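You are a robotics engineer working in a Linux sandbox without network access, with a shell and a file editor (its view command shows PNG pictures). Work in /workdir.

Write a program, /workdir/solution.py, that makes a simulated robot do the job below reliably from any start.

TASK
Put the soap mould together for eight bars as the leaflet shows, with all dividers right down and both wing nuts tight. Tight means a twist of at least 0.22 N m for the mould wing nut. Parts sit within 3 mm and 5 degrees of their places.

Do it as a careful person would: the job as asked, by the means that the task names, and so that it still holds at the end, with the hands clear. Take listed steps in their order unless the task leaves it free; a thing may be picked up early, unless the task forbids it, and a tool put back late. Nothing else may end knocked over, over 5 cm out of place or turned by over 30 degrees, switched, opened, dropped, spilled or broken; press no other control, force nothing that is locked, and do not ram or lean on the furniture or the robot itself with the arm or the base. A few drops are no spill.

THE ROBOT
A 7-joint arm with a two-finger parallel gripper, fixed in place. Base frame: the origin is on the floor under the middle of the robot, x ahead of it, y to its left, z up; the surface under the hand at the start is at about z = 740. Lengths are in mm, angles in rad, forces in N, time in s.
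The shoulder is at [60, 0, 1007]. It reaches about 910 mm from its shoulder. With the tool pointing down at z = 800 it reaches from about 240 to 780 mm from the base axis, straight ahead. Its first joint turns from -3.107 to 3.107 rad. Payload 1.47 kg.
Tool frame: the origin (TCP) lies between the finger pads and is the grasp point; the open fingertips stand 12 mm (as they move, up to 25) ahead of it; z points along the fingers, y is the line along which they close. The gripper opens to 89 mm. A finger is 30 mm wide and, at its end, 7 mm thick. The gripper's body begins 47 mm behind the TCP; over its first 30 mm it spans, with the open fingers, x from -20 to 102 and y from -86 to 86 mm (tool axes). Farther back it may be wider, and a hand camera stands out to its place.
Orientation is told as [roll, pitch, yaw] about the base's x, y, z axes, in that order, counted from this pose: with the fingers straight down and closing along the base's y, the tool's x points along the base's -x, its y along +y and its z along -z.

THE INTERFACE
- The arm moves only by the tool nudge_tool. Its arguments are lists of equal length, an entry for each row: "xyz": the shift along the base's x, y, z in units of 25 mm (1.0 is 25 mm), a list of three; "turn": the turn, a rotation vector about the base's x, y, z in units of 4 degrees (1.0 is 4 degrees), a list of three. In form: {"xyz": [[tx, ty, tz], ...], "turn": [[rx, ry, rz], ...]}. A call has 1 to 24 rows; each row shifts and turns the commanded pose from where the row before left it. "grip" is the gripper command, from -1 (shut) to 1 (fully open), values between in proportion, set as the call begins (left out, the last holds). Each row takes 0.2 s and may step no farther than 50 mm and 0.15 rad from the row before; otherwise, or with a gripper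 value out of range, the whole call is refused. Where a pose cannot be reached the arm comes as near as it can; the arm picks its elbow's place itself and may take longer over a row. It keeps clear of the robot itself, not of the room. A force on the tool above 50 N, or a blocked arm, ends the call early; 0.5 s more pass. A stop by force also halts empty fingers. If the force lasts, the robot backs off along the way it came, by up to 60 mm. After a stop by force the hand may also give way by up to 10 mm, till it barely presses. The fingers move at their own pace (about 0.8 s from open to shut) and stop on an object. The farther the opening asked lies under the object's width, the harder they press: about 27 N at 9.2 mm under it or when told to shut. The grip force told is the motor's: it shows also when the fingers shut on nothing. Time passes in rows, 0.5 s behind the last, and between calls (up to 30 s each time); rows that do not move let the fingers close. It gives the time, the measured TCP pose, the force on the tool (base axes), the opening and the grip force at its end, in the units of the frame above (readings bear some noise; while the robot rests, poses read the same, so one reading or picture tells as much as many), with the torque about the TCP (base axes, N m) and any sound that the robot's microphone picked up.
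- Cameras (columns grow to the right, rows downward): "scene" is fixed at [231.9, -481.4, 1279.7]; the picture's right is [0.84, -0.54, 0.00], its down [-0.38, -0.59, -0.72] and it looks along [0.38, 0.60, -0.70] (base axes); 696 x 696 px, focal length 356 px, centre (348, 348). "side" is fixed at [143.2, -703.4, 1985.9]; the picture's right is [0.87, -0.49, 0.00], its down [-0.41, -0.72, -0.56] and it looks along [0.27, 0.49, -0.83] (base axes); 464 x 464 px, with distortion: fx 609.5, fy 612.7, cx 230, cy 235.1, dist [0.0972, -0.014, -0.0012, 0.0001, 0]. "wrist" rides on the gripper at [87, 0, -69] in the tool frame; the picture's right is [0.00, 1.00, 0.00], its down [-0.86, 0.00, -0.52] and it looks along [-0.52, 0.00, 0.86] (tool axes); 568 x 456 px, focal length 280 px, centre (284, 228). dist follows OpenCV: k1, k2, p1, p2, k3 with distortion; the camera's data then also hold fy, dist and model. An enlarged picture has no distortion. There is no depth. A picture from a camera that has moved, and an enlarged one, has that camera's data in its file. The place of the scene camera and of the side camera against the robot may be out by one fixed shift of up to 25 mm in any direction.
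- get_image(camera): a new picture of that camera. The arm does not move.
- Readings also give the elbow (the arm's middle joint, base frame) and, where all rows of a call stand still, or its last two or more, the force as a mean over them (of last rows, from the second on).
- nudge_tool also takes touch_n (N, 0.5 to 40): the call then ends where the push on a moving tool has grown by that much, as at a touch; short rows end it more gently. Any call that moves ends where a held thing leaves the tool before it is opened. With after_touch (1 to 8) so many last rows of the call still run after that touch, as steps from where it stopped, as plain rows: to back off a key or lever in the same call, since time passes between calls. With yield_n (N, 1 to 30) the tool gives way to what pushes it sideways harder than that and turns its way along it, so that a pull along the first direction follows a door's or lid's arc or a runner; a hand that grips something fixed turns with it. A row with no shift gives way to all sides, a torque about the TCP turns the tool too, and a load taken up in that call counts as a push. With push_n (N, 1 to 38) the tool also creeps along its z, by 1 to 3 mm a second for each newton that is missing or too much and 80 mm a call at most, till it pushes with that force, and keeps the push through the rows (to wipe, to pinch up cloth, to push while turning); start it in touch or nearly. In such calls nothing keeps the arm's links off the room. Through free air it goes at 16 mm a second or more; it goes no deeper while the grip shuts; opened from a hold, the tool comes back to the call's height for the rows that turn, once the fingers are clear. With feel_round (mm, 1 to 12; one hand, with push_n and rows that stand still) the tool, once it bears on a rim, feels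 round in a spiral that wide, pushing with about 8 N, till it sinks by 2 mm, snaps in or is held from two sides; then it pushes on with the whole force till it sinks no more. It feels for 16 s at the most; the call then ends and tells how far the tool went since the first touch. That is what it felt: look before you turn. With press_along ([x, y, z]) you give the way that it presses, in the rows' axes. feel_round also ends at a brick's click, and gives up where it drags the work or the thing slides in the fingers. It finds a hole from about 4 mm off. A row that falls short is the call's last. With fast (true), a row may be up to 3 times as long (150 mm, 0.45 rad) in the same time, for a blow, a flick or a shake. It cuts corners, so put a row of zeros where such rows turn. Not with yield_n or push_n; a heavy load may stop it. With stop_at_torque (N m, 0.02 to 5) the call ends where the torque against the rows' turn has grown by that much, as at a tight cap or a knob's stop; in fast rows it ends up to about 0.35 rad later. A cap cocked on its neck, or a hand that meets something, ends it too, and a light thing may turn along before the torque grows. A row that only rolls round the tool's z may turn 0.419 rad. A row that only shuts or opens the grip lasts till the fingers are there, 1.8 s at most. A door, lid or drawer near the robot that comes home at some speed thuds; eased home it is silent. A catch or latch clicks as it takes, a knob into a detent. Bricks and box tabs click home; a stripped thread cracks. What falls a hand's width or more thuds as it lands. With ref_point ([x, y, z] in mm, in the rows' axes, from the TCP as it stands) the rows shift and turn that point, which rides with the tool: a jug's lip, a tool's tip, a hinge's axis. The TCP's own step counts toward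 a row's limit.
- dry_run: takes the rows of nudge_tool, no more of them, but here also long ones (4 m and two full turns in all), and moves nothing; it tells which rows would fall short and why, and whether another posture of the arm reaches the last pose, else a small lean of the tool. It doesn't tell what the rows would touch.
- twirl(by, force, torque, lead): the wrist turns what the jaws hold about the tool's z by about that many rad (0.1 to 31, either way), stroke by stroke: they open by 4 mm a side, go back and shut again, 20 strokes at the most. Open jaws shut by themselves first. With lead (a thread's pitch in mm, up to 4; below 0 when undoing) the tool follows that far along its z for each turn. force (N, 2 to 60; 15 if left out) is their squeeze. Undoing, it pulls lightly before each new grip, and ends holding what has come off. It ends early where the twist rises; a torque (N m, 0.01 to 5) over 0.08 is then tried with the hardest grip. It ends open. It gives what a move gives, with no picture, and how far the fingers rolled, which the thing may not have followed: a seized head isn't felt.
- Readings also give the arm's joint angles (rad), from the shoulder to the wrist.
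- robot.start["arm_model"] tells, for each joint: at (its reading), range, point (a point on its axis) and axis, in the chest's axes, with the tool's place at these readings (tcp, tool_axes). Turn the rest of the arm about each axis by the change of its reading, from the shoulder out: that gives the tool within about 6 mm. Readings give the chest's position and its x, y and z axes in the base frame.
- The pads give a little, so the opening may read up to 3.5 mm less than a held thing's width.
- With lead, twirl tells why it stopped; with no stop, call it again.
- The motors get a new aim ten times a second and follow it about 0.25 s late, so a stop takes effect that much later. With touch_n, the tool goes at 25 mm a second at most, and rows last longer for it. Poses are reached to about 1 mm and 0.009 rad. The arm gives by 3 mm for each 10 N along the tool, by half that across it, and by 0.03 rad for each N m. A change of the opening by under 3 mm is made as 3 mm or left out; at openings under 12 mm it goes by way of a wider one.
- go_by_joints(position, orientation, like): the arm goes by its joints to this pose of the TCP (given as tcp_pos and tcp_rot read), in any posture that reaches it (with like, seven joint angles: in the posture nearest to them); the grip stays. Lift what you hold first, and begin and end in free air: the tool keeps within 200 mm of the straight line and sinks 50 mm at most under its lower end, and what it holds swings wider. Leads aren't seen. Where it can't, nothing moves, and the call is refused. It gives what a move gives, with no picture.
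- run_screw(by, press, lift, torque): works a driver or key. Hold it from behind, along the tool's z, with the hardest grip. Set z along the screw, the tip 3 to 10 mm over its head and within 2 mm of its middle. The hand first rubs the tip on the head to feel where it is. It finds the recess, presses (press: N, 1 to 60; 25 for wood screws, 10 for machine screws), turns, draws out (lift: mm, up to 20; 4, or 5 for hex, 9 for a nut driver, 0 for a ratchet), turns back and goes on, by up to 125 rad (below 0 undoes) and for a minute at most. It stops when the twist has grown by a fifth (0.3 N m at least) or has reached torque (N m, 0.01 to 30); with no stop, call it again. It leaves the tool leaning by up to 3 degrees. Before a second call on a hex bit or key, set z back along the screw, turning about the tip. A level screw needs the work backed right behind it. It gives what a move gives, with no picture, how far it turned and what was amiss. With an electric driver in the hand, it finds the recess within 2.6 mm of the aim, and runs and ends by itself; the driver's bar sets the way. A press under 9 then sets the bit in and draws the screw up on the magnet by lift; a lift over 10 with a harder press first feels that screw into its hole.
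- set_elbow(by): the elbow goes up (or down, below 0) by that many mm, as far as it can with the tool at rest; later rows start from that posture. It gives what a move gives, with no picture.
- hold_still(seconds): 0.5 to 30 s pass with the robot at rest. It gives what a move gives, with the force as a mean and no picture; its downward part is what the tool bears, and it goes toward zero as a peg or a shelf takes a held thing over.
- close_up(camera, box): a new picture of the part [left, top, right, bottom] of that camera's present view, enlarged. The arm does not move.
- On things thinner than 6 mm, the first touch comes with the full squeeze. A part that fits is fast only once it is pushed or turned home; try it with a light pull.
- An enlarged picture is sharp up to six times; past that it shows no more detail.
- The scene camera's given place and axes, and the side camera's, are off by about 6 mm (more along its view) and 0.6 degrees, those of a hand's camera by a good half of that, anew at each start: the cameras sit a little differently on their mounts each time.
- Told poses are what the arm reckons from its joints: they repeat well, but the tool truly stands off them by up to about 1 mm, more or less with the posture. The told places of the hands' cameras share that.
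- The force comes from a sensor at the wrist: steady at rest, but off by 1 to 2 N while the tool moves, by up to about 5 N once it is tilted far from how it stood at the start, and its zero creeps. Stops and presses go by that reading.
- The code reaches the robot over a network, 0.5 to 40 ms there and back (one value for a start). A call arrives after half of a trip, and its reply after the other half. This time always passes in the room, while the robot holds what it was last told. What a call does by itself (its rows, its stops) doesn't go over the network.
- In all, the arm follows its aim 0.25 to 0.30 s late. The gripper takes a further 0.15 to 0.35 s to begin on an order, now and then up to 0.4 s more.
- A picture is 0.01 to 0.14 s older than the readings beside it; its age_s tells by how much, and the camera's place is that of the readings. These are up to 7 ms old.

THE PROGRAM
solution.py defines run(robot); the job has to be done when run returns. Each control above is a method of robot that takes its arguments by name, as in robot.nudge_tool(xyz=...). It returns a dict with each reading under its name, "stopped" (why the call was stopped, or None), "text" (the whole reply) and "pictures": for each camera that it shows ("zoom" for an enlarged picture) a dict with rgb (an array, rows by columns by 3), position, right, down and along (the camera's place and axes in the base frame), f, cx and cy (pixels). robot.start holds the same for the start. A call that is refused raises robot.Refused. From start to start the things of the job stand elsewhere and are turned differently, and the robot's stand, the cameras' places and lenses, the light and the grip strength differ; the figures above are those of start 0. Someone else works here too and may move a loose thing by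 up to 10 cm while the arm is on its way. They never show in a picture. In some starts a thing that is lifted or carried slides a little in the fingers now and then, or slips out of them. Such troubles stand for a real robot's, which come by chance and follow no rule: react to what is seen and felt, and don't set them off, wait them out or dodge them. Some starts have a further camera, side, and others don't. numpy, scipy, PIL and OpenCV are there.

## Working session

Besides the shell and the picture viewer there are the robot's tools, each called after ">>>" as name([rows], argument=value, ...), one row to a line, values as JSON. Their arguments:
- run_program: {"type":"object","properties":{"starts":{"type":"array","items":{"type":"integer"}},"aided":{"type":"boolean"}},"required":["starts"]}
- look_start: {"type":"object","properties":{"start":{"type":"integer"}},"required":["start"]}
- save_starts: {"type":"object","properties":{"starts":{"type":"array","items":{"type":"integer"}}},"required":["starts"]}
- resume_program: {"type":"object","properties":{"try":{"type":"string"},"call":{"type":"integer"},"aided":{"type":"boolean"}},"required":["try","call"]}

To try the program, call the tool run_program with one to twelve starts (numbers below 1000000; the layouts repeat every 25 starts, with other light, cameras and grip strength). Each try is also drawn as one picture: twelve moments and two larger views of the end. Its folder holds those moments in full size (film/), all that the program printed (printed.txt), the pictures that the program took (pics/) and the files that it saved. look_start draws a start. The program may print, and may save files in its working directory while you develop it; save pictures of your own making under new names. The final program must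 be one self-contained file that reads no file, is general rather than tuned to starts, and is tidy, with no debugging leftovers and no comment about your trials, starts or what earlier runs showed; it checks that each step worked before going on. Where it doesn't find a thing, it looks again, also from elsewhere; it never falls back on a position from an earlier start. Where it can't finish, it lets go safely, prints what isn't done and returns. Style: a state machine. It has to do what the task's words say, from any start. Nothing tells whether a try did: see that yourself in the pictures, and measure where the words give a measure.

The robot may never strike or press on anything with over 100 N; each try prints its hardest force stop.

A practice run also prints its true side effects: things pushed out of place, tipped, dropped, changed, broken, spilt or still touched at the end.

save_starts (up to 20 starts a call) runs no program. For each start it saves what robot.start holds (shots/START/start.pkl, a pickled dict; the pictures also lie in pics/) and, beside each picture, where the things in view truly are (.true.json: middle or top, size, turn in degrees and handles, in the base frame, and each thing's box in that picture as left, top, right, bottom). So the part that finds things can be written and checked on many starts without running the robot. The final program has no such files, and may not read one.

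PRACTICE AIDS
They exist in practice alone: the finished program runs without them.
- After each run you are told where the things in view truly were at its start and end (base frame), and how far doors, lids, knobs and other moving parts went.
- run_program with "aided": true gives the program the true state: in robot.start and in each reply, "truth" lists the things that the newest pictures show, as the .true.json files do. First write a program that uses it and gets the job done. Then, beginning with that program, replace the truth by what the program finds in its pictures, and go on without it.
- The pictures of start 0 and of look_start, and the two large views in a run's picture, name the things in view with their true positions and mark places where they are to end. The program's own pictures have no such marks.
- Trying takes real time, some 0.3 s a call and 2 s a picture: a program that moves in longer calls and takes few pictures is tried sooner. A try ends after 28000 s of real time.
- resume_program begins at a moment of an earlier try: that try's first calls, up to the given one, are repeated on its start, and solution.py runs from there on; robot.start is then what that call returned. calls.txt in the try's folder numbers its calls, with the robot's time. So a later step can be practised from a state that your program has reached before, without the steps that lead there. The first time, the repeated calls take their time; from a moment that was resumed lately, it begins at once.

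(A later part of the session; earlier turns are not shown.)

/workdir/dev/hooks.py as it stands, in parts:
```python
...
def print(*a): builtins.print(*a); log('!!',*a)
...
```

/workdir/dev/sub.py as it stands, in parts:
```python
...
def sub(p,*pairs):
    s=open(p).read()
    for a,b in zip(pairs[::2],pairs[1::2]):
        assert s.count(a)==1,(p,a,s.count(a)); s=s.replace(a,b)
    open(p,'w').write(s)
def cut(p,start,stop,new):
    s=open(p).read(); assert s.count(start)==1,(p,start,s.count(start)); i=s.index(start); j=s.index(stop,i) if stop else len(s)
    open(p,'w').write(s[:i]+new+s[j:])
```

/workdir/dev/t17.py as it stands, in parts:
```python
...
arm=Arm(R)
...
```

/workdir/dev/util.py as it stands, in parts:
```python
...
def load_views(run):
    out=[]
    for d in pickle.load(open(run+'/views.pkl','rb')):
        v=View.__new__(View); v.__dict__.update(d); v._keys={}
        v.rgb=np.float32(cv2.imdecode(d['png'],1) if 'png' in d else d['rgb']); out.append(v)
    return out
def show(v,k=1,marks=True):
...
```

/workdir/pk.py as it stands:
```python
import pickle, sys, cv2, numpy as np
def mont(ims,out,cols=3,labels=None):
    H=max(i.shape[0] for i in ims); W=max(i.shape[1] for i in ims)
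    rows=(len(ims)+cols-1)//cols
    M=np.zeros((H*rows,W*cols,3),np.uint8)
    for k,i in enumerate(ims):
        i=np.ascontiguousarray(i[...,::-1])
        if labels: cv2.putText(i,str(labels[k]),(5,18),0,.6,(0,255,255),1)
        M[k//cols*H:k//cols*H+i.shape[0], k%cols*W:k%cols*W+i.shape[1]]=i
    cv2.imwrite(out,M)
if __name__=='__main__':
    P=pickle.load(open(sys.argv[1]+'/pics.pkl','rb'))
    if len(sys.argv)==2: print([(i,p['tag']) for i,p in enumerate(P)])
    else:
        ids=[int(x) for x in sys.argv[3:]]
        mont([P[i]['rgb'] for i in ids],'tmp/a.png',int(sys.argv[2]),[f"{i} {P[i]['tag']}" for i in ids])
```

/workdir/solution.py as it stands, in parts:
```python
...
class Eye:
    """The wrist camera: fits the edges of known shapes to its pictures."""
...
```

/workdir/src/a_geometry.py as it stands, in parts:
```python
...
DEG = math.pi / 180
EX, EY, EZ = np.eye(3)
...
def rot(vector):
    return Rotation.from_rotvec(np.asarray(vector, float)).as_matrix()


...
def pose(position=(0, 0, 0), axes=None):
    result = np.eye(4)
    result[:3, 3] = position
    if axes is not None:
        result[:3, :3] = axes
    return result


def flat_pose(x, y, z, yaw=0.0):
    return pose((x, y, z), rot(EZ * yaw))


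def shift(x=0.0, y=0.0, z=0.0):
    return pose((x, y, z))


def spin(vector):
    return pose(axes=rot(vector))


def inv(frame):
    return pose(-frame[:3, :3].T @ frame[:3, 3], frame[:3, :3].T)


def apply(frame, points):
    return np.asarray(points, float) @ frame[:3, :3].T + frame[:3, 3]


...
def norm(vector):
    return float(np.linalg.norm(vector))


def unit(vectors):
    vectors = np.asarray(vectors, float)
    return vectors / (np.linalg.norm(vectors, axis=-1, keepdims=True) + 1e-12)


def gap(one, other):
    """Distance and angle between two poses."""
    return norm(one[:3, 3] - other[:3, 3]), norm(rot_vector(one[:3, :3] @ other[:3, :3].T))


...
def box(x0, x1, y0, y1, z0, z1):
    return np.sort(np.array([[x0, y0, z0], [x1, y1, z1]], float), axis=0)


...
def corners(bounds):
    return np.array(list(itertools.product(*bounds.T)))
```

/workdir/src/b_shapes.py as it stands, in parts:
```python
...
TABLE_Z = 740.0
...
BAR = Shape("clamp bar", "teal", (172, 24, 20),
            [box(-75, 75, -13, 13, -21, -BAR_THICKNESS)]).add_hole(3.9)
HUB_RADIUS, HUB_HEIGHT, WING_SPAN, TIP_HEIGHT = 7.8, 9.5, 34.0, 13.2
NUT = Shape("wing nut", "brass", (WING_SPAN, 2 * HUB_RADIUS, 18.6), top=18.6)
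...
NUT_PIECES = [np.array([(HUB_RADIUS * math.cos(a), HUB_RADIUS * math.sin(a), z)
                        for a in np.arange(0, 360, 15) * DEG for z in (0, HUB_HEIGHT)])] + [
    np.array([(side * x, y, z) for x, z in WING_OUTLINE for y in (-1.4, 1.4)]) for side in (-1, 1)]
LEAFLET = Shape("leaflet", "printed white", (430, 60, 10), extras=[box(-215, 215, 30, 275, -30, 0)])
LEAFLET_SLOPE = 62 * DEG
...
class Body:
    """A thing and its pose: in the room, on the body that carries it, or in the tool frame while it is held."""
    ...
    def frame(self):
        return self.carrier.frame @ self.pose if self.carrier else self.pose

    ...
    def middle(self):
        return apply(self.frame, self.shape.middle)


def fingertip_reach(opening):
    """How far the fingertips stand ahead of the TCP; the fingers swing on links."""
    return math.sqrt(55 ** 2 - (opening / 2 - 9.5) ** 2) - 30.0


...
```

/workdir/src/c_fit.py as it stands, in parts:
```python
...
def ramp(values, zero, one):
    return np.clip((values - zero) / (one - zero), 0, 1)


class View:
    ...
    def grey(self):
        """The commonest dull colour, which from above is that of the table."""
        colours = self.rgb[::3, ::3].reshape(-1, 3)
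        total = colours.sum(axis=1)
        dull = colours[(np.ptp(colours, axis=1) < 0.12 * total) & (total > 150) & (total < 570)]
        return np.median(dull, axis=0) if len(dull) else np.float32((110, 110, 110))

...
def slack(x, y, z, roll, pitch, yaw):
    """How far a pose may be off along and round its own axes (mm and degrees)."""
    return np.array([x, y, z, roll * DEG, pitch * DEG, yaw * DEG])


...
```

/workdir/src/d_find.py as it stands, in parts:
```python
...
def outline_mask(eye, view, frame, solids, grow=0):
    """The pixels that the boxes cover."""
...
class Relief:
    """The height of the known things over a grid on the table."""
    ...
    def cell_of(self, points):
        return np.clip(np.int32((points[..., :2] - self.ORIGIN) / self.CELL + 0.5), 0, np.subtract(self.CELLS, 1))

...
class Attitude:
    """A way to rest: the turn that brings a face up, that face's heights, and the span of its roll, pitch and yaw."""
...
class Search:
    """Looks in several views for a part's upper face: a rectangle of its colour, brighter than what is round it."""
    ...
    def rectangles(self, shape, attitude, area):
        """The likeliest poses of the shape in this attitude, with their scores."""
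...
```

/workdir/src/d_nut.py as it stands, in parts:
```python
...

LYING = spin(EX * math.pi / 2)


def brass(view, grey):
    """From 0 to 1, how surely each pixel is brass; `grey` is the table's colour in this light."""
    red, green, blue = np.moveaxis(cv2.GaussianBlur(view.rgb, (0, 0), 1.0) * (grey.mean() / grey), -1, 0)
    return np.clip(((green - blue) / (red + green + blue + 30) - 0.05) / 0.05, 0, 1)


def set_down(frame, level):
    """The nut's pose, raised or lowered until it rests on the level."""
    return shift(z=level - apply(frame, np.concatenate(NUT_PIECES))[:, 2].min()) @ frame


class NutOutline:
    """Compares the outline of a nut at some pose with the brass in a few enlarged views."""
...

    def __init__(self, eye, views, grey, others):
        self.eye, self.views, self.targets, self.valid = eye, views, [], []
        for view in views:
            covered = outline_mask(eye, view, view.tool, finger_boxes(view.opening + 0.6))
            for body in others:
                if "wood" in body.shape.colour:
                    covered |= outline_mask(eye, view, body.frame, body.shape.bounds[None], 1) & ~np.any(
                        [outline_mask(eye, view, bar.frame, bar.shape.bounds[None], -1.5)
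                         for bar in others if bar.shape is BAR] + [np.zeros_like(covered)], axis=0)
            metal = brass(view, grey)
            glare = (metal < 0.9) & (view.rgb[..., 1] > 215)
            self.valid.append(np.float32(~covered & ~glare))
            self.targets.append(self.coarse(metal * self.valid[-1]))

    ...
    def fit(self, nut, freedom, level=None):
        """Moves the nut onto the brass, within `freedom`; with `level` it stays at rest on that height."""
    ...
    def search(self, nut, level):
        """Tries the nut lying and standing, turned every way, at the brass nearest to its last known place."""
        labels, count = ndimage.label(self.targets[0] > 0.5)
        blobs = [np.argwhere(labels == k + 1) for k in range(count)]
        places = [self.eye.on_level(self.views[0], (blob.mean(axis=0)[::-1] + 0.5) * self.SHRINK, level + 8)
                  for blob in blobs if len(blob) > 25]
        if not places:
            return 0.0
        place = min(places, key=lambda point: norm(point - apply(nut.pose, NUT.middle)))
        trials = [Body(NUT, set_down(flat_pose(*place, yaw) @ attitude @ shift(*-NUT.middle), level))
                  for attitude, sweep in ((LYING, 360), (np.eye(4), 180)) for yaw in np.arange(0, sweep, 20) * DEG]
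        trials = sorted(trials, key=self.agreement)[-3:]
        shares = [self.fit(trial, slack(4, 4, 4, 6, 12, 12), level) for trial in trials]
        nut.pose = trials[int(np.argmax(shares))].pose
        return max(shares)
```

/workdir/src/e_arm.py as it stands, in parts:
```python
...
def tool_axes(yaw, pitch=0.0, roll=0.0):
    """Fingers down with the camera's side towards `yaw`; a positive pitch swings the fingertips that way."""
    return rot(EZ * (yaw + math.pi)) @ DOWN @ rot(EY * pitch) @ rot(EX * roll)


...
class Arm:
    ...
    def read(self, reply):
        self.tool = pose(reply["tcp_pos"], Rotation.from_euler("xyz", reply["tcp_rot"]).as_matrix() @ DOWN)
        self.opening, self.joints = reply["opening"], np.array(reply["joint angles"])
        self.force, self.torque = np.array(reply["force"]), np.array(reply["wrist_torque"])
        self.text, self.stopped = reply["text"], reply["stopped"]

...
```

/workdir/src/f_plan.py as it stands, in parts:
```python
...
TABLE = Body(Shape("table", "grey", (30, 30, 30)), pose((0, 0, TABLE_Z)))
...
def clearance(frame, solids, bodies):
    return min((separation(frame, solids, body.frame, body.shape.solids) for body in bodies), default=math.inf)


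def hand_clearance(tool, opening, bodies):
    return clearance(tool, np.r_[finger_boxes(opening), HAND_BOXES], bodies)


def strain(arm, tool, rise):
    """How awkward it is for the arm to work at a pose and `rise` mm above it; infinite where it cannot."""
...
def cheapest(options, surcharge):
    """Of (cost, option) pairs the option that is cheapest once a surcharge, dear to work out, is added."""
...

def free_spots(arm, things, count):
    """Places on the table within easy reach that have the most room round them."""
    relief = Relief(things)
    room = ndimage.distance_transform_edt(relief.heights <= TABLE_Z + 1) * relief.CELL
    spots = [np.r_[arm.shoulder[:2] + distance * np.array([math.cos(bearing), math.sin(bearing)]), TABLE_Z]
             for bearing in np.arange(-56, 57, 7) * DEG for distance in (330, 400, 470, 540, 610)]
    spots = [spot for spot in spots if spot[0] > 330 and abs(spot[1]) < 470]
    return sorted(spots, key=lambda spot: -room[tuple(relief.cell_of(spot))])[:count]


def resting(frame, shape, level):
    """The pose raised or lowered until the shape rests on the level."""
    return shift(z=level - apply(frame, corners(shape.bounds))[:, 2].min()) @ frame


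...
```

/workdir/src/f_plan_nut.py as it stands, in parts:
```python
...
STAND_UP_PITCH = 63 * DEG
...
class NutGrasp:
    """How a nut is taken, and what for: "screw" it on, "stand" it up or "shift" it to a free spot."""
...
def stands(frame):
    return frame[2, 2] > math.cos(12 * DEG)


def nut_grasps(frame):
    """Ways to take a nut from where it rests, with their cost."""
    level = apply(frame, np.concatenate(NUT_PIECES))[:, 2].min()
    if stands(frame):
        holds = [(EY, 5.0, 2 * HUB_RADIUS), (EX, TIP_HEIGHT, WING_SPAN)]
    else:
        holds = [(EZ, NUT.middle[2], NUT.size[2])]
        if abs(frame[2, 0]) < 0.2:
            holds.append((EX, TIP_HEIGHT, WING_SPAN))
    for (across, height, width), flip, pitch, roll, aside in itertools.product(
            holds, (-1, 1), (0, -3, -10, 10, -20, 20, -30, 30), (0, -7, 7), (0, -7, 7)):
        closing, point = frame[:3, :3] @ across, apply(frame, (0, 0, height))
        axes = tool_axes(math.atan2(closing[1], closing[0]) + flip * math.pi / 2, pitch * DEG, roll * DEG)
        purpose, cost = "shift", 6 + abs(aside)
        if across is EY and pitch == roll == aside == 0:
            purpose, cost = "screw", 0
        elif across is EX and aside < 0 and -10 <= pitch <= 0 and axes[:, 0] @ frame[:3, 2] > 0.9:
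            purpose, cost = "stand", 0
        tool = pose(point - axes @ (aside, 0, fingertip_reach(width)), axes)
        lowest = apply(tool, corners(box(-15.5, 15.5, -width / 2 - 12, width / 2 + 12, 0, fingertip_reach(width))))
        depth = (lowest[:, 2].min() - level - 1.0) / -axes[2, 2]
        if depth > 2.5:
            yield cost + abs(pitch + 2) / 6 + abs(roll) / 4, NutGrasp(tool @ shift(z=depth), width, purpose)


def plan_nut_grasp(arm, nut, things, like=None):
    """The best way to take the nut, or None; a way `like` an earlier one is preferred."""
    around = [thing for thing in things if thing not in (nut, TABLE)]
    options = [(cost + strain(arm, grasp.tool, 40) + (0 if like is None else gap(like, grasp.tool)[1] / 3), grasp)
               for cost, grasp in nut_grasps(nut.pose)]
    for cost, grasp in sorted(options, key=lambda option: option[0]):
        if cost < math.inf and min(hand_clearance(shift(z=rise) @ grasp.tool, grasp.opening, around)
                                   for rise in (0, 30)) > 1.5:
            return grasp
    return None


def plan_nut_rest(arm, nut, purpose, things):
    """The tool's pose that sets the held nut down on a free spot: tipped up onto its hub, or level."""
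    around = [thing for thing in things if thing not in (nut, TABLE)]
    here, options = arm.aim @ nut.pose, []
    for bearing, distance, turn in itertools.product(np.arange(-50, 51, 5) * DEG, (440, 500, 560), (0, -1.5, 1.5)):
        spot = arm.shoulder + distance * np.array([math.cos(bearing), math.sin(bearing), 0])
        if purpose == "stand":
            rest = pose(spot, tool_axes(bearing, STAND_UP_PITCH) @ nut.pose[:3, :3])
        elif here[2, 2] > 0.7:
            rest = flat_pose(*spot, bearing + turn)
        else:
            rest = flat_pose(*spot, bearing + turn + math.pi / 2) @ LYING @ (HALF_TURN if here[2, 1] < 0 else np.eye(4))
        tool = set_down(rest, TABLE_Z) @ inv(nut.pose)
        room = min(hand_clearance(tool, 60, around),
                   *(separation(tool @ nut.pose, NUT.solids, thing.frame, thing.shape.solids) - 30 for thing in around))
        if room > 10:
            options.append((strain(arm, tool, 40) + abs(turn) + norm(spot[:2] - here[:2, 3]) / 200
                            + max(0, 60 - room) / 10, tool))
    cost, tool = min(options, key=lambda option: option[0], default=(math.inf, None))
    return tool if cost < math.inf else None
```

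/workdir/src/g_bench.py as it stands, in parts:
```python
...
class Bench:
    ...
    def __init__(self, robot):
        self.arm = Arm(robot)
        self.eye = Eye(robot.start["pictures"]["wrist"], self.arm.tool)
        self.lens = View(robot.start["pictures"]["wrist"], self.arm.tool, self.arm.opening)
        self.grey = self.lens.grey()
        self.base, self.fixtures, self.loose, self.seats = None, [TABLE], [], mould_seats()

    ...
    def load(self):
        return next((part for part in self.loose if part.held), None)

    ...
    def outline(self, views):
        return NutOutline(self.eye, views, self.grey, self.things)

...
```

```bash
cd /workdir && W=120 ./lg runs/021_start10 | grep -n 'nut \(fit\|search\)\|^!!\|grip=-1.0\|== put_nut' | sed -n '/nut search/,$p' | awk 'NR<=6 || NR>=22' | head -50
```

```text
480: nut search [59] 0.98 [676.45 -261.63 748.30 | 93.22 -3.61 130.37] 
483: nut fit [59, 60] 0.95 [676.52 -262.05 748.19 | 92.40 1.76 130.75] 
492: #363 n1 grip=-1.0 p 692.6 -247.9 766.2 F 0.0 0.1 0.2 M -0.01 0.00 0.02 o34.0 e -0.0 0.6 -0.3
494: nut fit [61] 0.96 [-21.86 -0.22 20.40 | -92.62 0.40 -88.77] held
495:== put_nut_down #365
499: nut fit [62] 0.95 [-22.62 -0.23 21.22 | -92.72 0.18 -88.89] held
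606: #465 n1 grip=-1.0 p 337.3 92.7 850.6 F 0.0 -0.3 0.2 M 0.04 -0.02 0.02 o14.8 e -0.5 0.5 -0.2
611: #470 n1 grip=-1.0 p 337.2 92.9 850.7 F -0.3 -0.7 0.3 M 0.03 -0.01 0.00 o14.8 e -0.7 0.7 -0.1
616: #475 n1 grip=-1.0 p 337.2 93.0 850.9 F -0.9 -0.7 0.5 M -0.02 -0.01 0.02 o14.8 e -0.7 0.9 0.1
621: #480 n1 grip=-1.0 p 337.3 92.9 850.7 F -1.4 -1.5 0.2 M 0.04 0.08 0.02 o14.8 e -0.7 0.7 -0.1
626: #485 n1 grip=-1.0 p 337.7 92.6 850.7 F -0.9 -1.2 0.1 M 0.03 0.01 0.02 o14.8 e -0.5 0.3 -0.1
631: #490 n1 grip=-1.0 p 337.4 93.0 850.7 F -2.1 -1.8 0.1 M 0.03 0.07 0.02 o14.8 e -0.7 0.5 -0.1
636: #495 n1 grip=-1.0 p 337.0 93.1 850.6 F -2.0 -1.9 0.0 M 0.04 0.06 0.02 o14.8 e -1.2 0.7 -0.2
641: #500 n1 grip=-1.0 p 337.5 92.7 850.4 F -2.2 -1.5 0.5 M -0.02 0.03 -0.02 o14.8 e -0.7 0.3 -0.4
646: #505 n1 grip=-1.0 p 337.6 92.8 850.7 F -1.6 -0.7 0.1 M -0.09 0.06 0.03 o14.8 e -0.6 0.4 -0.1
651: #510 n1 grip=-1.0 p 337.7 93.1 850.5 F -1.4 -1.4 -0.1 M 0.05 0.07 -0.01 o14.8 e -0.4 0.6 -0.3
656: #515 n1 grip=-1.0 p 337.5 92.7 850.4 F -1.2 -3.0 0.2 M -0.02 0.03 -0.05 o14.8 e -0.7 0.1 -0.4
680: nut search [78] 0.96 [321.18 -285.34 748.20 | 92.71 -19.05 -62.38] 
684: nut fit [78, 79] 0.96 [321.73 -286.74 748.29 | 93.15 16.78 -65.26] 
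694: #549 n1 grip=-1.0 p 313.9 -291.1 766.2 F 0.3 0.2 0.2 M -0.02 0.02 0.01 o18.4 e 0.3 -0.2 -0.5
696: nut fit [80] 0.97 [-0.92 -9.19 19.57 | -89.88 -16.41 0.71] held
697:== put_nut_down #551
701: nut fit [81] 0.98 [-1.17 -9.15 19.90 | -90.20 -17.38 0.37] held
712: nut search [82] 0.94 [346.82 -339.09 751.08 | 115.38 5.08 41.48] 
716: nut fit [82, 83] 0.95 [347.09 -339.82 752.51 | 126.34 1.49 42.50] 
724: #576 n1 grip=-1.0 p 355.2 -348.2 766.4 F 0.5 0.0 0.4 M 0.02 0.02 0.00 o34.0 e 0.3 0.4 0.1
726: nut fit [84] 0.94 [-13.07 -0.09 16.04 | -58.01 -0.56 -89.94] held
727:== put_nut_down #578
731: nut fit [85] 0.93 [-13.39 -0.10 16.51 | -58.80 -0.11 -89.60] held
742: nut search [86] 0.97 [348.10 -338.88 748.28 | 93.27 19.19 33.73] 
746: nut fit [86, 87] 0.96 [348.31 -338.82 748.44 | 94.34 19.36 33.98] 
756: #605 n1 grip=-1.0 p 345.8 -334.4 797.1 F 0.1 0.0 -0.3 M -0.01 0.00 0.01 o0.0 e -9.3 12.7 31.3
757:!! Setback: the fingers have not closed on the wing nut
785: nut search [92] 0.96 [347.94 -339.37 747.78 | 88.24 19.21 34.25] 
789: nut fit [92, 93] 0.97 [348.20 -338.97 748.39 | 94.12 20.45 34.20] 
799: #644 n1 grip=-1.0 p 346.3 -334.1 794.8 F 0.0 -0.1 -0.5 M 0.01 -0.02 0.01 o0.0 e -8.8 13.1 29.0
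800:!! Setback: the fingers have not closed on the wing nut
828: nut search [98] 0.96 [348.06 -339.40 747.77 | 88.25 19.52 34.20] 
832: nut fit [98, 99] 0.97 [348.33 -339.00 748.37 | 94.04 20.44 34.18] 
842: #683 n1 grip=-1.0 p 344.9 -334.9 794.4 F 0.1 -0.6 -0.6 M 0.07 -0.02 0.01 o0.0 e -10.3 12.4 28.6
843:!! Setback: the fingers have not closed on the wing nut
871: nut search [104] 0.97 [348.43 -339.03 748.43 | 94.31 19.54 33.74] 
875: nut fit [104, 105] 0.97 [348.26 -339.07 748.76 | 94.37 22.04 34.24] 
885: #722 n1 grip=-1.0 p 346.4 -333.4 798.5 F 0.2 -0.4 -0.1 M 0.04 0.01 0.02 o0.0 e -8.7 14.0 32.7
886:!! Setback: the fingers have not closed on the wing nut
914: nut search [110] 0.96 [348.12 -339.54 747.93 | 91.00 19.17 34.27] 
918: nut fit [110, 111] 0.96 [348.40 -339.03 748.43 | 94.43 20.37 34.21] 
928: #761 n1 grip=-1.0 p 345.2 -334.9 795.6 F 0.0 -0.1 -0.1 M 0.01 -0.03 0.01 o0.0 e -10.0 12.4 29.8
929:!! Setback: the fingers have not closed on the wing nut
957: nut search [116] 0.96 [348.14 -339.16 747.78 | 89.02 18.97 33.66] 
```

```bash
cd /workdir && W=160 ./lg runs/021_start10 | sed -n '500,512p;702,710p;746,757p'; ./sv 4 0.55 021_start10:78 021_start10:79 021_start10:80 021_start10:81 021_start10:82 021_start10:83 021_start10:86 021_start10:87
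```

```text
 #370 n1 p 365.2 -305.5 814.0 F -0.3 0.0 0.2 M 0.00 0.01 0.04 o34.0 e 0.3 -0.1 22.0
 #371 n5 touch=4 p 365.7 -306.5 801.2 F 0.0 0.0 -0.1 M -0.01 0.00 0.02 o34.0 e 0.8 -1.1 24.2
 #372 n10 touch=3 p 365.9 -306.3 797.4 F 0.0 0.0 0.1 M -0.01 0.03 0.01 o34.0 e 1.0 -0.9 26.4
 #373 n1 grip=0.08 p 365.9 -306.3 797.4 F -0.1 0.1 0.2 M -0.02 0.03 0.01 o47.6 e 1.0 -0.9 26.4
 #374 n5 p 365.2 -306.3 845.4 F 0.0 -0.1 0.5 M 0.02 0.04 0.01 o47.6 e 0.3 -0.9 24.4
== study_nut #374
 #375 n1 grip=0.13 p 365.2 -306.2 845.3 F -0.1 -0.2 0.6 M 0.04 0.04 0.03 o50.8 e 0.3 -0.8 24.3
 #376 n7 p 347.6 -286.0 864.4 F 0.1 -0.4 0.2 M 0.03 0.02 0.03 o50.8 e -0.1 -0.9 24.6
 #377 s by=100 p 347.6 -286.2 864.5 F 0.0 0.5 -0.2 M -0.10 -0.03 -0.01 o50.8 
 #378 n2 p 347.9 -284.4 839.8 F -0.2 0.0 0.2 M -0.02 -0.02 0.02 o50.8 e 0.2 0.7 -0.0
 nut search [63] 0.89 [314.03 -298.99 740.59 | 1.39 4.08 45.08] 
 #380 n14 p 314.1 -298.4 840.2 F -0.1 -0.1 -0.4 M -0.01 -0.03 0.02 o50.8 e -0.3 0.4 0.8
 #381 s by=100 p 314.6 -298.8 839.0 F 0.1 -0.1 -0.2 M -0.01 0.01 0.01 o50.8 
 #556 n1 p 345.0 -346.6 786.8 F 0.1 0.0 0.0 M -0.01 0.01 0.01 o18.4 e -0.0 0.3 -0.1
 #557 n6 touch=4 p 345.5 -346.2 770.9 F 0.4 0.3 0.1 M -0.07 0.06 0.00 o18.4 e 0.5 0.7 -0.4
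 #558 n10 touch=3 p 345.0 -346.5 768.4 F 0.4 -0.1 0.4 M -0.03 0.08 0.02 o18.4 TOUCH7: e -0.0 0.4 0.0
 #559 n1 grip=-0.27 p 345.1 -346.5 768.4 F 0.4 0.0 0.1 M -0.01 0.05 0.02 o32.0 e 0.1 0.4 0.0
 #560 n5 p 345.3 -346.0 818.6 F 0.2 -0.2 -0.1 M 0.02 0.00 0.01 o32.0 e 0.3 0.9 0.2
== study_nut #560
 #561 n1 grip=0.13 p 345.4 -346.1 818.7 F 0.2 -0.1 0.1 M 0.02 0.02 0.01 o50.0 e 0.4 0.8 0.3
 #562 n15 p 324.4 -311.8 840.1 F -0.1 -0.2 0.2 M 0.02 -0.02 0.02 o50.0 e -0.1 0.2 0.3
 #563 s by=100 p 324.8 -311.7 839.9 F 0.0 0.0 0.2 M 0.00 0.00 0.00 o50.0 
 nut fit [86, 87] 0.96 [348.31 -338.82 748.44 | 94.34 19.36 33.98] 
== take_nut #596
 #597 n1 grip=-0.36 p 344.7 -334.0 839.6 F -0.3 -0.1 -0.1 M -0.01 -0.05 0.01 o28.8 e -9.3 12.2 32.8
 #598 n2 p 344.7 -333.5 823.3 F 0.2 -0.2 -0.4 M 0.02 0.01 0.01 o28.8 e -9.4 12.6 32.5
 #599 s by=100 p 344.6 -333.6 823.5 F 0.1 -0.1 -0.3 M 0.01 -0.01 0.01 o28.8 
 #600 n5 p 344.0 -332.5 822.8 F 0.0 -0.1 0.0 M 0.00 -0.02 0.01 o28.8 out of reach, approached as far as the arm can: row 1 (row 1: joint 6, 7 at its end (1 is a
 #601 n8 touch=5 p 344.1 -332.9 800.1 F 0.1 0.0 -0.2 M -0.01 0.00 0.00 o28.8 e -10.0 13.2 31.3
 #602 n1 p 344.1 -332.9 798.0 F -0.1 -0.1 -0.3 M -0.01 -0.04 0.01 o28.8 e -10.0 13.2 31.2
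 #603 n1 p 343.5 -333.4 797.8 F -0.4 0.0 -0.2 M -0.01 -0.08 0.00 o28.8 e -11.1 13.2 31.5
 #604 n1 p 345.7 -334.5 797.1 F 0.2 -0.3 -0.4 M 0.02 0.01 0.01 o28.8 e -9.4 12.6 31.3
 #605 n1 grip=-1.0 p 345.8 -334.4 797.1 F 0.1 0.0 -0.3 M -0.01 0.00 0.01 o0.0 e -9.3 12.7 31.3
!! Setback: the fingers have not closed on the wing nut
```

View /workdir/tmp/a.png

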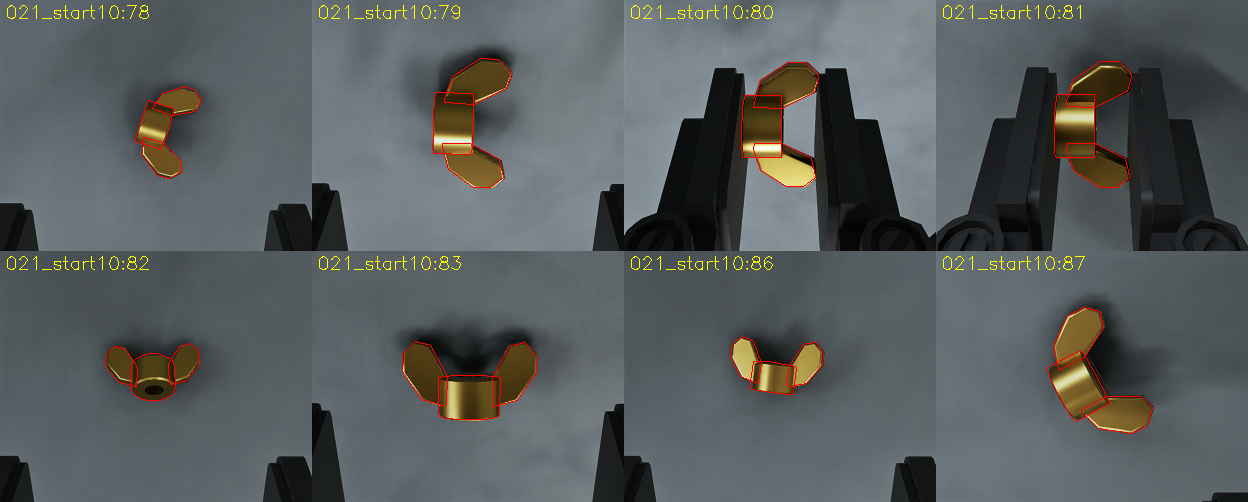

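```bash
cd /workdir && cat dev/util.py | head -50; for s in 7 9 10 6 11; do echo -n "$s: "; grep -A14 '^== carry_nut' runs/021_start$s/log.txt | grep 'nut fit' | head -3 | awk '{printf "%s %s; ", $3,$4}'; echo; done
```

```text
import glob, pickle, sys, time
exec(''.join(open(f).read() for f in sorted(glob.glob('/workdir/src/[a-y]_*.py'))))
np.set_printoptions(precision=2, suppress=True, linewidth=200)
def old_views(run):
    P=pickle.load(open(run+'/pics.pkl','rb'))
    out=[]
    for p in P:
        v=View(p,pose(p['p'],p['R']),p['opening'] or 88.8); v.tag=p['tag']; v.pic={k:x for k,x in p.items() if k!='rgb'}; out.append(v)
    return out
def draw(eye,view,bodies,k=2,others=()):
    im=cv2.resize(np.clip(view.rgb,0,255).astype(np.uint8),None,fx=k,fy=k,interpolation=cv2.INTER_CUBIC)
    for b in bodies:
        pts,_,_=eye.edges_in_sight(view,eye.camera(view),b,list(bodies)+list(others))
        for u in eye.project(view,pts):
            cv2.circle(im,tuple(np.round(((u+.5)*k-.5)*8).astype(int)),8,(255,0,0),-1,cv2.LINE_AA,3)
    return im
def desc(T):
    r=Rotation.from_matrix(T[:3,:3]).as_euler('xyz')/DEG
    return '[%.2f %.2f %.2f | %.2f %.2f %.2f]'%(*T[:3,3],*r)
sys.path.insert(0,'/workdir')
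from pk import mont
import os; os.chdir("/workdir")
def load_survey(run):
    V,mount,truth=pickle.load(open(run+'/survey.pkl','rb'))
    eye=Eye.__new__(Eye); eye.mount=mount
    T={}
    for t in truth+[t for v in V for t in (v[3] or [])]: T[(t['name'],tuple(t['centre']))]=t
    return eye,[View(*v[:3]) for v in V],list(T.values())
def truth_calibrate(eye,V,T):
    t=[t for t in T if t['name']=='soap mould base'][0]
    b=Body(BASE,flat_pose(*t['centre'][:2],761,t['yaw']*DEG))
    eye.fit(V,{b:slack(.1,.1,.1,.05,.05,1)},reaches=(9,7,5,3,2,1.5),mount_slack=slack(4,4,4,.4,.4,.4))
    return b
ALL={s.name:s for s in (BASE,SIDE,END,LONG_DIVIDER,CROSS_DIVIDER,BAR,NUT)}
def load_views(run):
    out=[]
    for d in pickle.load(open(run+'/views.pkl','rb')):
        v=View.__new__(View); v.__dict__.update(d); v._keys={}
        v.rgb=np.float32(cv2.imdecode(d['png'],1) if 'png' in d else d['rgb']); out.append(v)
    return out
def show(v,k=1,marks=True):
    im=cv2.resize(np.clip(v.rgb,0,255).astype(np.uint8),None,fx=k,fy=k,interpolation=cv2.INTER_CUBIC)
    if marks and hasattr(v,'bodies'):
        eye=Eye.__new__(Eye); eye.mount=v.mount; B=[Body(ALL[n],p) for n,p in v.bodies]
        for b in B:
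            if b.shape is NUT:
                for p in NUT_PIECES: cv2.polylines(im,[cv2.convexHull(np.int32(k*eye.project(v,apply(b.pose,p))))],True,(255,0,0))
                continue
            pts,_,_=eye.edges_in_sight(v,eye.camera(v),b,B)
            for u in eye.project(v,pts): cv2.circle(im,tuple(np.round(((u+.5)*k-.5)*8).astype(int)),7,(255,0,0),-1,cv2.LINE_AA,3)
7: [72] 0.66; [78] 0.66; [84] 0.66; 
9: [72] 0.95; [81] 0.92; 
10: [77] 0.96; 
6: [803] 0.68; [809] 0.67; [815] 0.67; 
11: 
```

```bash
cd /workdir && cat > dev/t18.py <<'E'
exec(open('/workdir/dev/util.py').read())
ims=[];tags=[]
for s,i in ((7,72),(9,72),(9,81),(10,77)):
    V=load_views('runs/021_start%d'%s); v=V[i]; grey=np.median([w.grey() for w in V[:7]],axis=0)
    r,g,b=np.moveaxis(cv2.GaussianBlur(v.rgb,(0,0),1.0)*(grey.mean()/grey),-1,0)
    m=(g-b-0.5*np.maximum(r-g,0))/(r+g+b+30)
    im=np.zeros(m.shape+(3,),np.uint8)
    for lo,c in ((0.04,(0,0,160)),(0.06,(0,150,150)),(0.08,(0,200,0)),(0.10,(220,220,0)),(0.12,(255,120,0)),(0.14,(255,0,0)),(0.17,(255,255,255))): im[m>lo]=c
    ims.append((cv2.resize(show(v,1),None,fx=.6,fy=.6),cv2.resize(im,None,fx=.6,fy=.6)))
mont([a for a,b in ims]+[b for a,b in ims],'tmp/a.png',4,['']*8)
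E
python3 dev/t18.py
```

```text
(no output)
```

View /workdir/tmp/a.png

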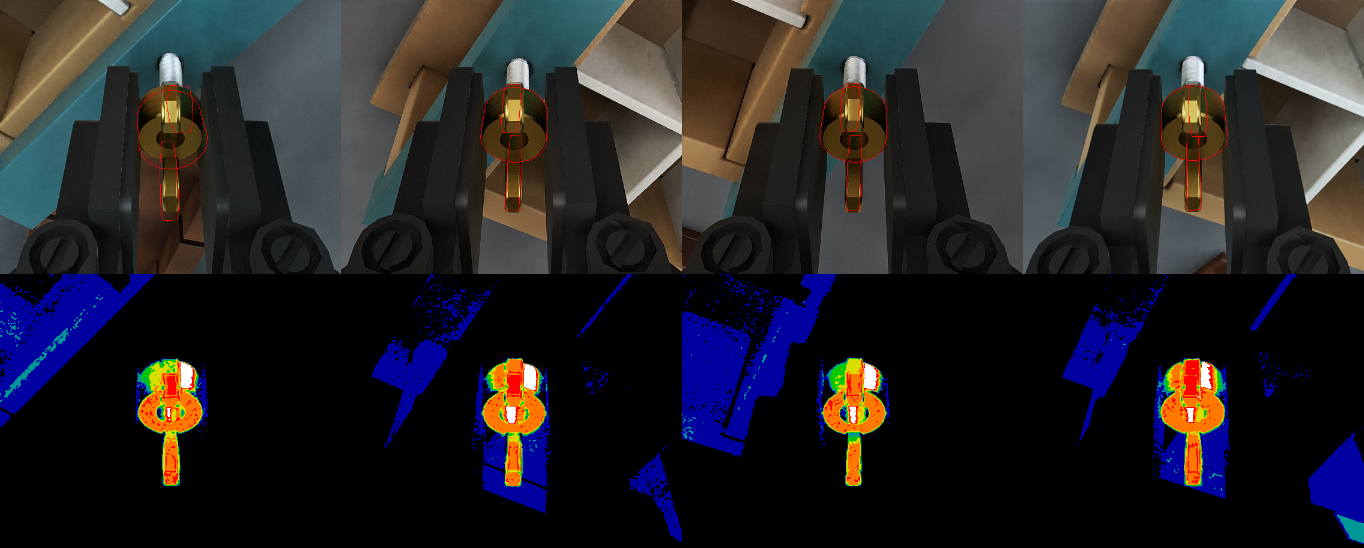

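```bash
cd /workdir && cp -r src src_bak2 && cat > tmp/e1.py <<'E'
exec(open('dev/sub.py').read())
# ---- nut vision
sub('src/d_nut.py',
'''    return np.clip(((green - blue) / (red + green + blue + 30) - 0.05) / 0.05, 0, 1)''',
'''    return ramp((green - blue - 0.5 * np.maximum(red - green, 0)) / (red + green + blue + 30), 0.058, 0.088)''',
'''    def __init__(self, eye, views, grey, others):''','''    def __init__(self, eye, views, grey):''',
'''            for body in others:
                if "wood" in body.shape.colour:
                    covered |= outline_mask(eye, view, body.frame, body.shape.bounds[None], 1) & ~np.any(
                        [outline_mask(eye, view, bar.frame, bar.shape.bounds[None], -1.5)
                         for bar in others if bar.shape is BAR] + [np.zeros_like(covered)], axis=0)
''','',
'''LYING = spin(EX * math.pi / 2)
''','''LYING = spin(EX * 93 * DEG)
NUT_ATTITUDES = (np.eye(4), LYING, LYING @ spin(EZ * 19 * DEG), LYING @ spin(-EZ * 19 * DEG), spin(EX * 125 * DEG))
''')
cut('src/d_nut.py','''        trials = [Body(NUT, set_down(flat_pose''','''        nut.pose = trials[int''','''        trials = [max((Body(NUT, set_down(flat_pose(*place, yaw) @ attitude @ shift(*-NUT.middle), level))
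                       for yaw in np.arange(0, 360, 15) * DEG), key=self.agreement) for attitude in NUT_ATTITUDES]
        shares = [self.fit(trial, slack(4, 4, 4, 5, 8, 8), level) for trial in trials]
''')
sub('src/d_nut.py','"""Tries the nut lying and standing, turned every way,','"""Tries the nut in each way that it can rest,')
sub('src/g_bench.py','NutOutline(self.eye, views, self.grey, self.things)','NutOutline(self.eye, views, self.grey)')
E
python3 tmp/e1.py && cat dev/sub.py && cat > dev/t19.py <<'E'
exec(open('/workdir/dev/util.py').read())
for s in (7,9,10,6,11):
    V=load_views('runs/021_start%d'%s); grey=np.median([w.grey() for w in V[:7]],axis=0)
    N=[v for v in V if hasattr(v,'bodies') and v.bodies[0][0]=='wing nut'][:16]
    out=[]
    for v in N:
        eye=Eye.__new__(Eye); eye.mount=v.mount
        nut=Body(NUT,v.bodies[0][1].copy()); o=NutOutline(eye,[v],grey); p=nut.pose.copy()
        a=o.fit(nut,slack(1,1,1,3,3,3))
        out.append('%d:%.2f/%.1f'%(v.n,a,gap(p@shift(*NUT.middle),nut.pose@shift(*NUT.middle))[0]))
    print(s,' '.join(out))
E
python3 dev/t19.py
```

```text
import os; os.chdir('/workdir')
def sub(p,*pairs):
    s=open(p).read()
    for a,b in zip(pairs[::2],pairs[1::2]):
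        assert s.count(a)==1,(p,a,s.count(a)); s=s.replace(a,b)
    open(p,'w').write(s)
def cut(p,start,stop,new):
    s=open(p).read(); assert s.count(start)==1,(p,start,s.count(start)); i=s.index(start); j=s.index(stop,i) if stop else len(s)
    open(p,'w').write(s[:i]+new+s[j:])
7 64:0.98/0.3 65:0.95/0.8 66:0.94/1.0 67:0.93/0.5 68:0.85/0.6 69:0.92/1.3 70:0.90/0.8 72:0.88/1.8 73:0.90/0.9 74:0.84/0.4 75:0.91/1.4 76:0.91/0.9 78:0.88/1.9 79:0.91/1.0 80:0.84/0.3 81:0.92/1.4
9 64:0.97/0.6 65:0.95/0.9 66:0.93/1.0 67:0.90/0.8 68:0.83/0.4 69:0.88/1.3 70:0.86/1.1 72:0.89/0.6 73:0.97/0.3 74:0.95/1.0 75:0.93/1.0 76:0.90/0.7 77:0.83/0.5 78:0.89/1.5 79:0.86/1.1 81:0.86/0.9
10 59:0.97/0.5 60:0.96/0.8 61:0.94/0.9 62:0.93/0.7 63:0.87/1.7 64:0.59/2.5 69:0.97/0.2 70:0.96/0.9 71:0.93/1.0 72:0.92/0.5 73:0.84/0.4 74:0.91/1.3 75:0.88/1.1 77:0.90/0.7 78:0.94/0.6 79:0.95/0.7
6 61:0.97/0.2 62:0.94/1.4 63:0.92/1.3 64:0.92/1.0 65:0.93/0.4 66:0.63/4.2 67:0.48/2.8 68:0.48/3.5 69:0.88/1.1 70:0.95/0.8 71:0.82/1.0 72:0.77/1.3 73:0.94/0.7 74:0.94/0.8 75:0.87/0.8 76:0.84/1.5
11 89:0.96/0.4 90:0.92/2.0 91:0.91/1.5 92:0.93/1.0 93:0.86/0.0 94:0.56/0.4 99:0.94/0.7 100:0.94/1.0 101:0.94/0.9 102:0.85/1.5 103:0.95/0.7 104:0.95/0.8 105:0.93/0.9 106:0.80/2.2 107:0.90/1.0 108:0.96/1.0
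```

```bash
cd /workdir && sed -i 's/((7,72),(9,72),(9,81),(10,77))/((9,68),(9,70),(6,72),(11,106))/' dev/t18.py && python3 dev/t18.py
```

```text
(no output)
```

View /workdir/tmp/a.png

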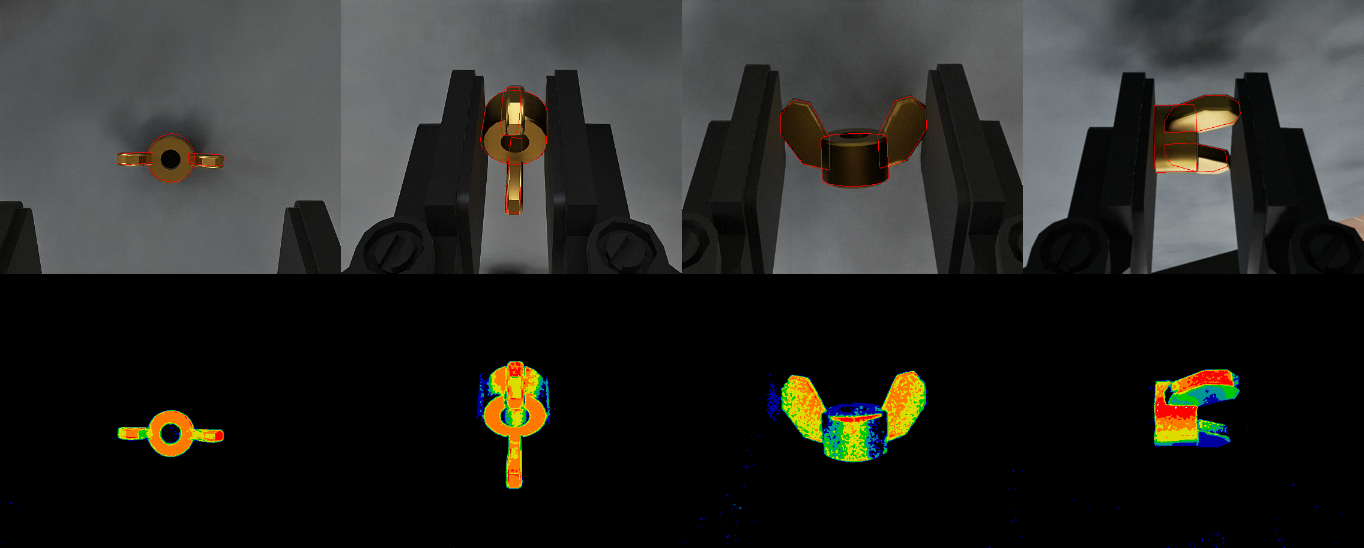

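```bash
cd /workdir && cat > tmp/e2.py <<'E'
exec(open('dev/sub.py').read())
cut('src/d_nut.py','def brass(view','def set_down','''def brass(view, grey, wooden):
    """From 0 to 1, how surely each pixel is brass; `grey` is the table's colour, and `wooden` marks where wood is."""
    red, green, blue = np.moveaxis(cv2.GaussianBlur(view.rgb, (0, 0), 1.0) * (grey.mean() / grey), -1, 0)
    yellow = (green - blue - 0.5 * np.maximum(red - green, 0)) / (red + green + blue + 30)
    return ramp(yellow - 0.027 * wooden, 0.033, 0.063)


''')
sub('src/d_nut.py','''    def __init__(self, eye, views, grey):''','''    def __init__(self, eye, views, grey, others):''',
'''            metal = brass(view, grey)
''','''            wooden = np.any([outline_mask(eye, view, body.frame, body.shape.bounds[None], 2)
                             for body in others if "wood" in body.shape.colour], axis=0)
            metal = brass(view, grey, wooden)
''')
sub('src/g_bench.py','NutOutline(self.eye, views, self.grey)','NutOutline(self.eye, views, self.grey, self.things)')

# ---- nut plans
cut('src/f_plan_nut.py','def nut_grasps(frame)','def plan_nut_grasp','''def nut_grasps(frame):
    """Ways to take a nut from where it rests, with their cost."""
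    level = apply(frame, np.concatenate(NUT_PIECES))[:, 2].min()
    holds = [(EX, TIP_HEIGHT, WING_SPAN), (EY, 5.0, 2 * HUB_RADIUS) if stands(frame) else (EZ, NUT.middle[2], NUT.size[2])]
    for (across, height, width), flip, pitch, roll, aside in itertools.product(
            holds, (-1, 1), (0, -3, -10, 10, -20, 20, -30, 30), (0, -7, 7), (0, -7, 7)):
        closing, point = frame[:3, :3] @ across, apply(frame, (0, 0, height))
        flat, droop = closing * (1, 1, 0), max(0.0, width / 2 * abs(closing[2]) - 1.3) * (across is EX)
        if norm(flat) < 0.88:
            continue
        width *= norm(flat) if across is EX else 1
        axes = tool_axes(math.atan2(flat[1], flat[0]) + flip * math.pi / 2, pitch * DEG, roll * DEG)
        axes = rot(0.07 * np.cross(flat, closing)) @ axes
        purpose, cost = "shift", 6 + abs(aside) / 2
        if across is EY and pitch == roll == aside == 0:
            purpose, cost = "screw", 0
        elif across is EX and aside < 0 and pitch <= 0 and axes[:, 0] @ frame[:3, 2] > 0.95:
            purpose, cost = "stand", 0
        tool = pose(point - axes @ (aside, 0, fingertip_reach(width)), axes)
        lowest = apply(tool, corners(box(-15.5, 15.5, -width / 2 - 7, width / 2 + 7, 0, fingertip_reach(width))))
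        depth = (lowest[:, 2].min() - level) / -axes[2, 2]
        if depth - droop > 1.8:
            cost += abs(pitch + 2) / 6 + abs(roll) / 4 + max(0.0, 4 - depth + droop)
            yield cost, NutGrasp(tool @ shift(z=depth), width, purpose)


''')
cut('src/f_plan_nut.py','def plan_nut_rest',None,'''def plan_nut_rest(arm, nut, purpose, things):
    """The tool's pose that sets the held nut down on a free spot: tipped up onto its hub, or level."""
    around = [thing for thing in things if thing not in (nut, TABLE)]
    here, options = arm.aim @ nut.pose, []
    for spot, heading in itertools.product(table_spots(arm), np.arange(-105, 106, 15) * DEG):
        axes = tool_axes(arm.bearing(spot) + heading)
        if purpose == "stand":
            axes = axes @ rot(EY * STAND_UP_PITCH)
        else:
            axis = axes @ nut.pose[:3, 2]
            wanted = EZ if here[2, 2] > 0.7 else unit(axis * (1, 1, 0))
            axes = rot(unit(np.cross(axis, wanted)) * math.acos(min(axis @ wanted, 1))) @ axes
        tool = set_down(pose(spot, axes @ nut.pose[:3, :3]), TABLE_Z) @ inv(nut.pose)
        options.append((strain(arm, tool, 40) + norm(spot[:2] - here[:2, 3]) / 150 + abs(norm(spot[:2]) - 540) / 150
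                        + abs(heading - arm.heading(arm.aim)) / 3, tool))

    def crowding(tool):
        room = min(hand_clearance(tool, 60, around), clearance(tool @ nut.pose, NUT.solids, around) - 30)
        return max(0, 50 - room) / 10 if room > 10 else math.inf
    return cheapest(options, crowding)


''')
cut('src/f_plan.py','def free_spots','def resting','''def table_spots(arm):
    """Places on the table within easy reach."""
    spots = [np.r_[arm.shoulder[:2] + distance * np.array([math.cos(bearing), math.sin(bearing)]), TABLE_Z]
             for bearing in np.arange(-56, 57, 7) * DEG for distance in (330, 400, 470, 540, 610)]
    return [spot for spot in spots if spot[0] > 330 and abs(spot[1]) < 470]


def free_spots(arm, things, count):
    """The places that have the most room round them."""
    relief = Relief(things)
    room = ndimage.distance_transform_edt(relief.heights <= TABLE_Z + 1) * relief.CELL
    return sorted(table_spots(arm), key=lambda spot: -room[tuple(relief.cell_of(spot))])[:count]


''')
E
python3 tmp/e2.py && sed -i 's/NutOutline(eye,\[v\],grey)/NutOutline(eye,[v],grey,[])/' dev/t19.py && python3 dev/t19.py; cat dev/t17.py | head -30
```

```text
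7 64:0.97/0.3 65:0.97/0.3 66:0.96/0.4 67:0.95/0.1 68:0.87/0.6 69:0.94/0.6 70:0.95/0.2 72:0.92/1.3 73:0.96/0.2 74:0.87/0.3 75:0.94/0.7 76:0.96/0.2 78:0.92/1.3 79:0.96/0.3 80:0.87/0.2 81:0.94/0.7
9 64:0.98/0.6 65:0.97/0.3 66:0.95/0.4 67:0.93/0.1 68:0.87/0.4 69:0.93/0.6 70:0.91/0.3 72:0.75/1.7 73:0.97/0.4 74:0.97/0.3 75:0.95/0.4 76:0.93/0.0 77:0.86/0.5 78:0.94/0.8 79:0.91/0.4 81:0.90/0.2
10 59:0.98/0.5 60:0.97/0.3 61:0.96/0.2 62:0.95/0.0 63:0.86/1.6 64:0.59/2.3 69:0.97/0.1 70:0.97/0.3 71:0.96/0.3 72:0.94/0.1 73:0.87/0.4 74:0.94/0.6 75:0.95/0.1 77:0.75/2.0 78:0.97/0.4 79:0.97/0.1
6 61:0.97/0.2 62:0.96/0.6 63:0.96/0.6 64:0.95/0.2 65:0.94/0.4 66:0.61/2.0 67:0.59/1.4 68:0.56/1.3 69:0.92/0.8 70:0.96/0.5 71:0.89/0.6 72:0.88/0.6 73:0.96/0.5 74:0.95/0.3 75:0.96/0.4 76:0.92/0.7
11 89:0.98/0.2 90:0.95/1.0 91:0.96/0.8 92:0.96/0.3 93:0.88/0.4 94:0.56/0.5 99:0.96/0.5 100:0.97/0.6 101:0.96/0.4 102:0.95/0.3 103:0.96/0.6 104:0.96/0.3 105:0.96/0.4 106:0.94/0.5 107:0.94/0.6 108:0.97/0.4
exec(open('/workdir/dev/util.py').read())
class R: start=pickle.load(open('shots/0/start.pkl','rb'))
arm=Arm(R)
def row(r,z,p,h=0,ro=0):
    T=pose((60+r,0,z),tool_axes(h*DEG,p*DEG,ro*DEG)); j=arm.easy_posture(T); print(r,z,p,h,j[[2,4,5,6]],np.array(arm.wrist(T)))
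row(400,850,0,100);row(500,757,63,60);row(500,757,63,-75);row(420,757,63,75);row(600,757,63,50);row(400,800,48,90);row(400,800,-30,30);row(500,800,32);row(600,800,48,20);row(600,800,48,130)
import json
for s in range(12):
    r='runs/021_start%d'%s if s!=4 else 'runs/018_start4'
    V=load_views(r)[:7]; eye=Eye.__new__(Eye); eye.mount=V[0].mount
    se=Search(eye,V,[]); level=TABLE_Z+30*math.sin(LEAFLET_SLOPE)
    sc,fr=se.rectangles(LEAFLET,Attitude(np.eye(3),(level,level),(0,0,40*DEG),(LEAFLET_SLOPE,0,-math.pi/2)),((650,-500),(1100,500)))[0]
    tr=[t for f in glob.glob('shots/%d/pics/*.true.json'%s) for d in [json.load(open(f))] for t in (d if isinstance(d,list) else d['things']) if 'leaf' in t['name']][:1]
    print(s,'%.2f'%sc,apply(fr,(0,120,0)).round(),'%.0f'%(yaw_of(fr)/DEG),[(t['centre'],t['yaw'],t.get('size')) for t in tr])
```

```bash
cd /workdir && cat > dev/t20.py <<'E'
exec(open('/workdir/dev/util.py').read())
import json
ims=[]
for s in (5,3,2):
    V=load_views('runs/021_start%d'%s)[:7]; eye=Eye.__new__(Eye); eye.mount=V[0].mount
    se=Search(eye,V,[]); level=TABLE_Z+30*math.sin(LEAFLET_SLOPE)
    sc,fr=se.rectangles(LEAFLET,Attitude(np.eye(3),(level,level),(0,0,40*DEG),(LEAFLET_SLOPE,0,-math.pi/2)),((650,-500),(1100,500)))[0]
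    for v in (V[3],V[5 if s!=2 else 1]):
        im=show(v,1,False); m=outline_mask(eye,v,fr,LEAFLET.bounds[None]); im[m&~ndimage.binary_erosion(m)]=(255,0,0); ims.append(cv2.resize(im,None,fx=.7,fy=.7))
for s in range(12):
    tr=[t for f in glob.glob('shots/%d/pics/*.true.json'%s) for d in [json.load(open(f))] for t in (d if isinstance(d,list) else d['things']) if 'leaf' in t['name']][:1]
    print(s,[(t['centre'],t['yaw'],t.get('size')) for t in tr])
mont(ims[::2]+ims[1::2],'tmp/a.png',3,['']*6)
E
python3 dev/t20.py
```

```text
0 []
1 []
2 []
3 []
4 []
5 []
6 []
7 []
8 []
9 []
10 []
11 []
```

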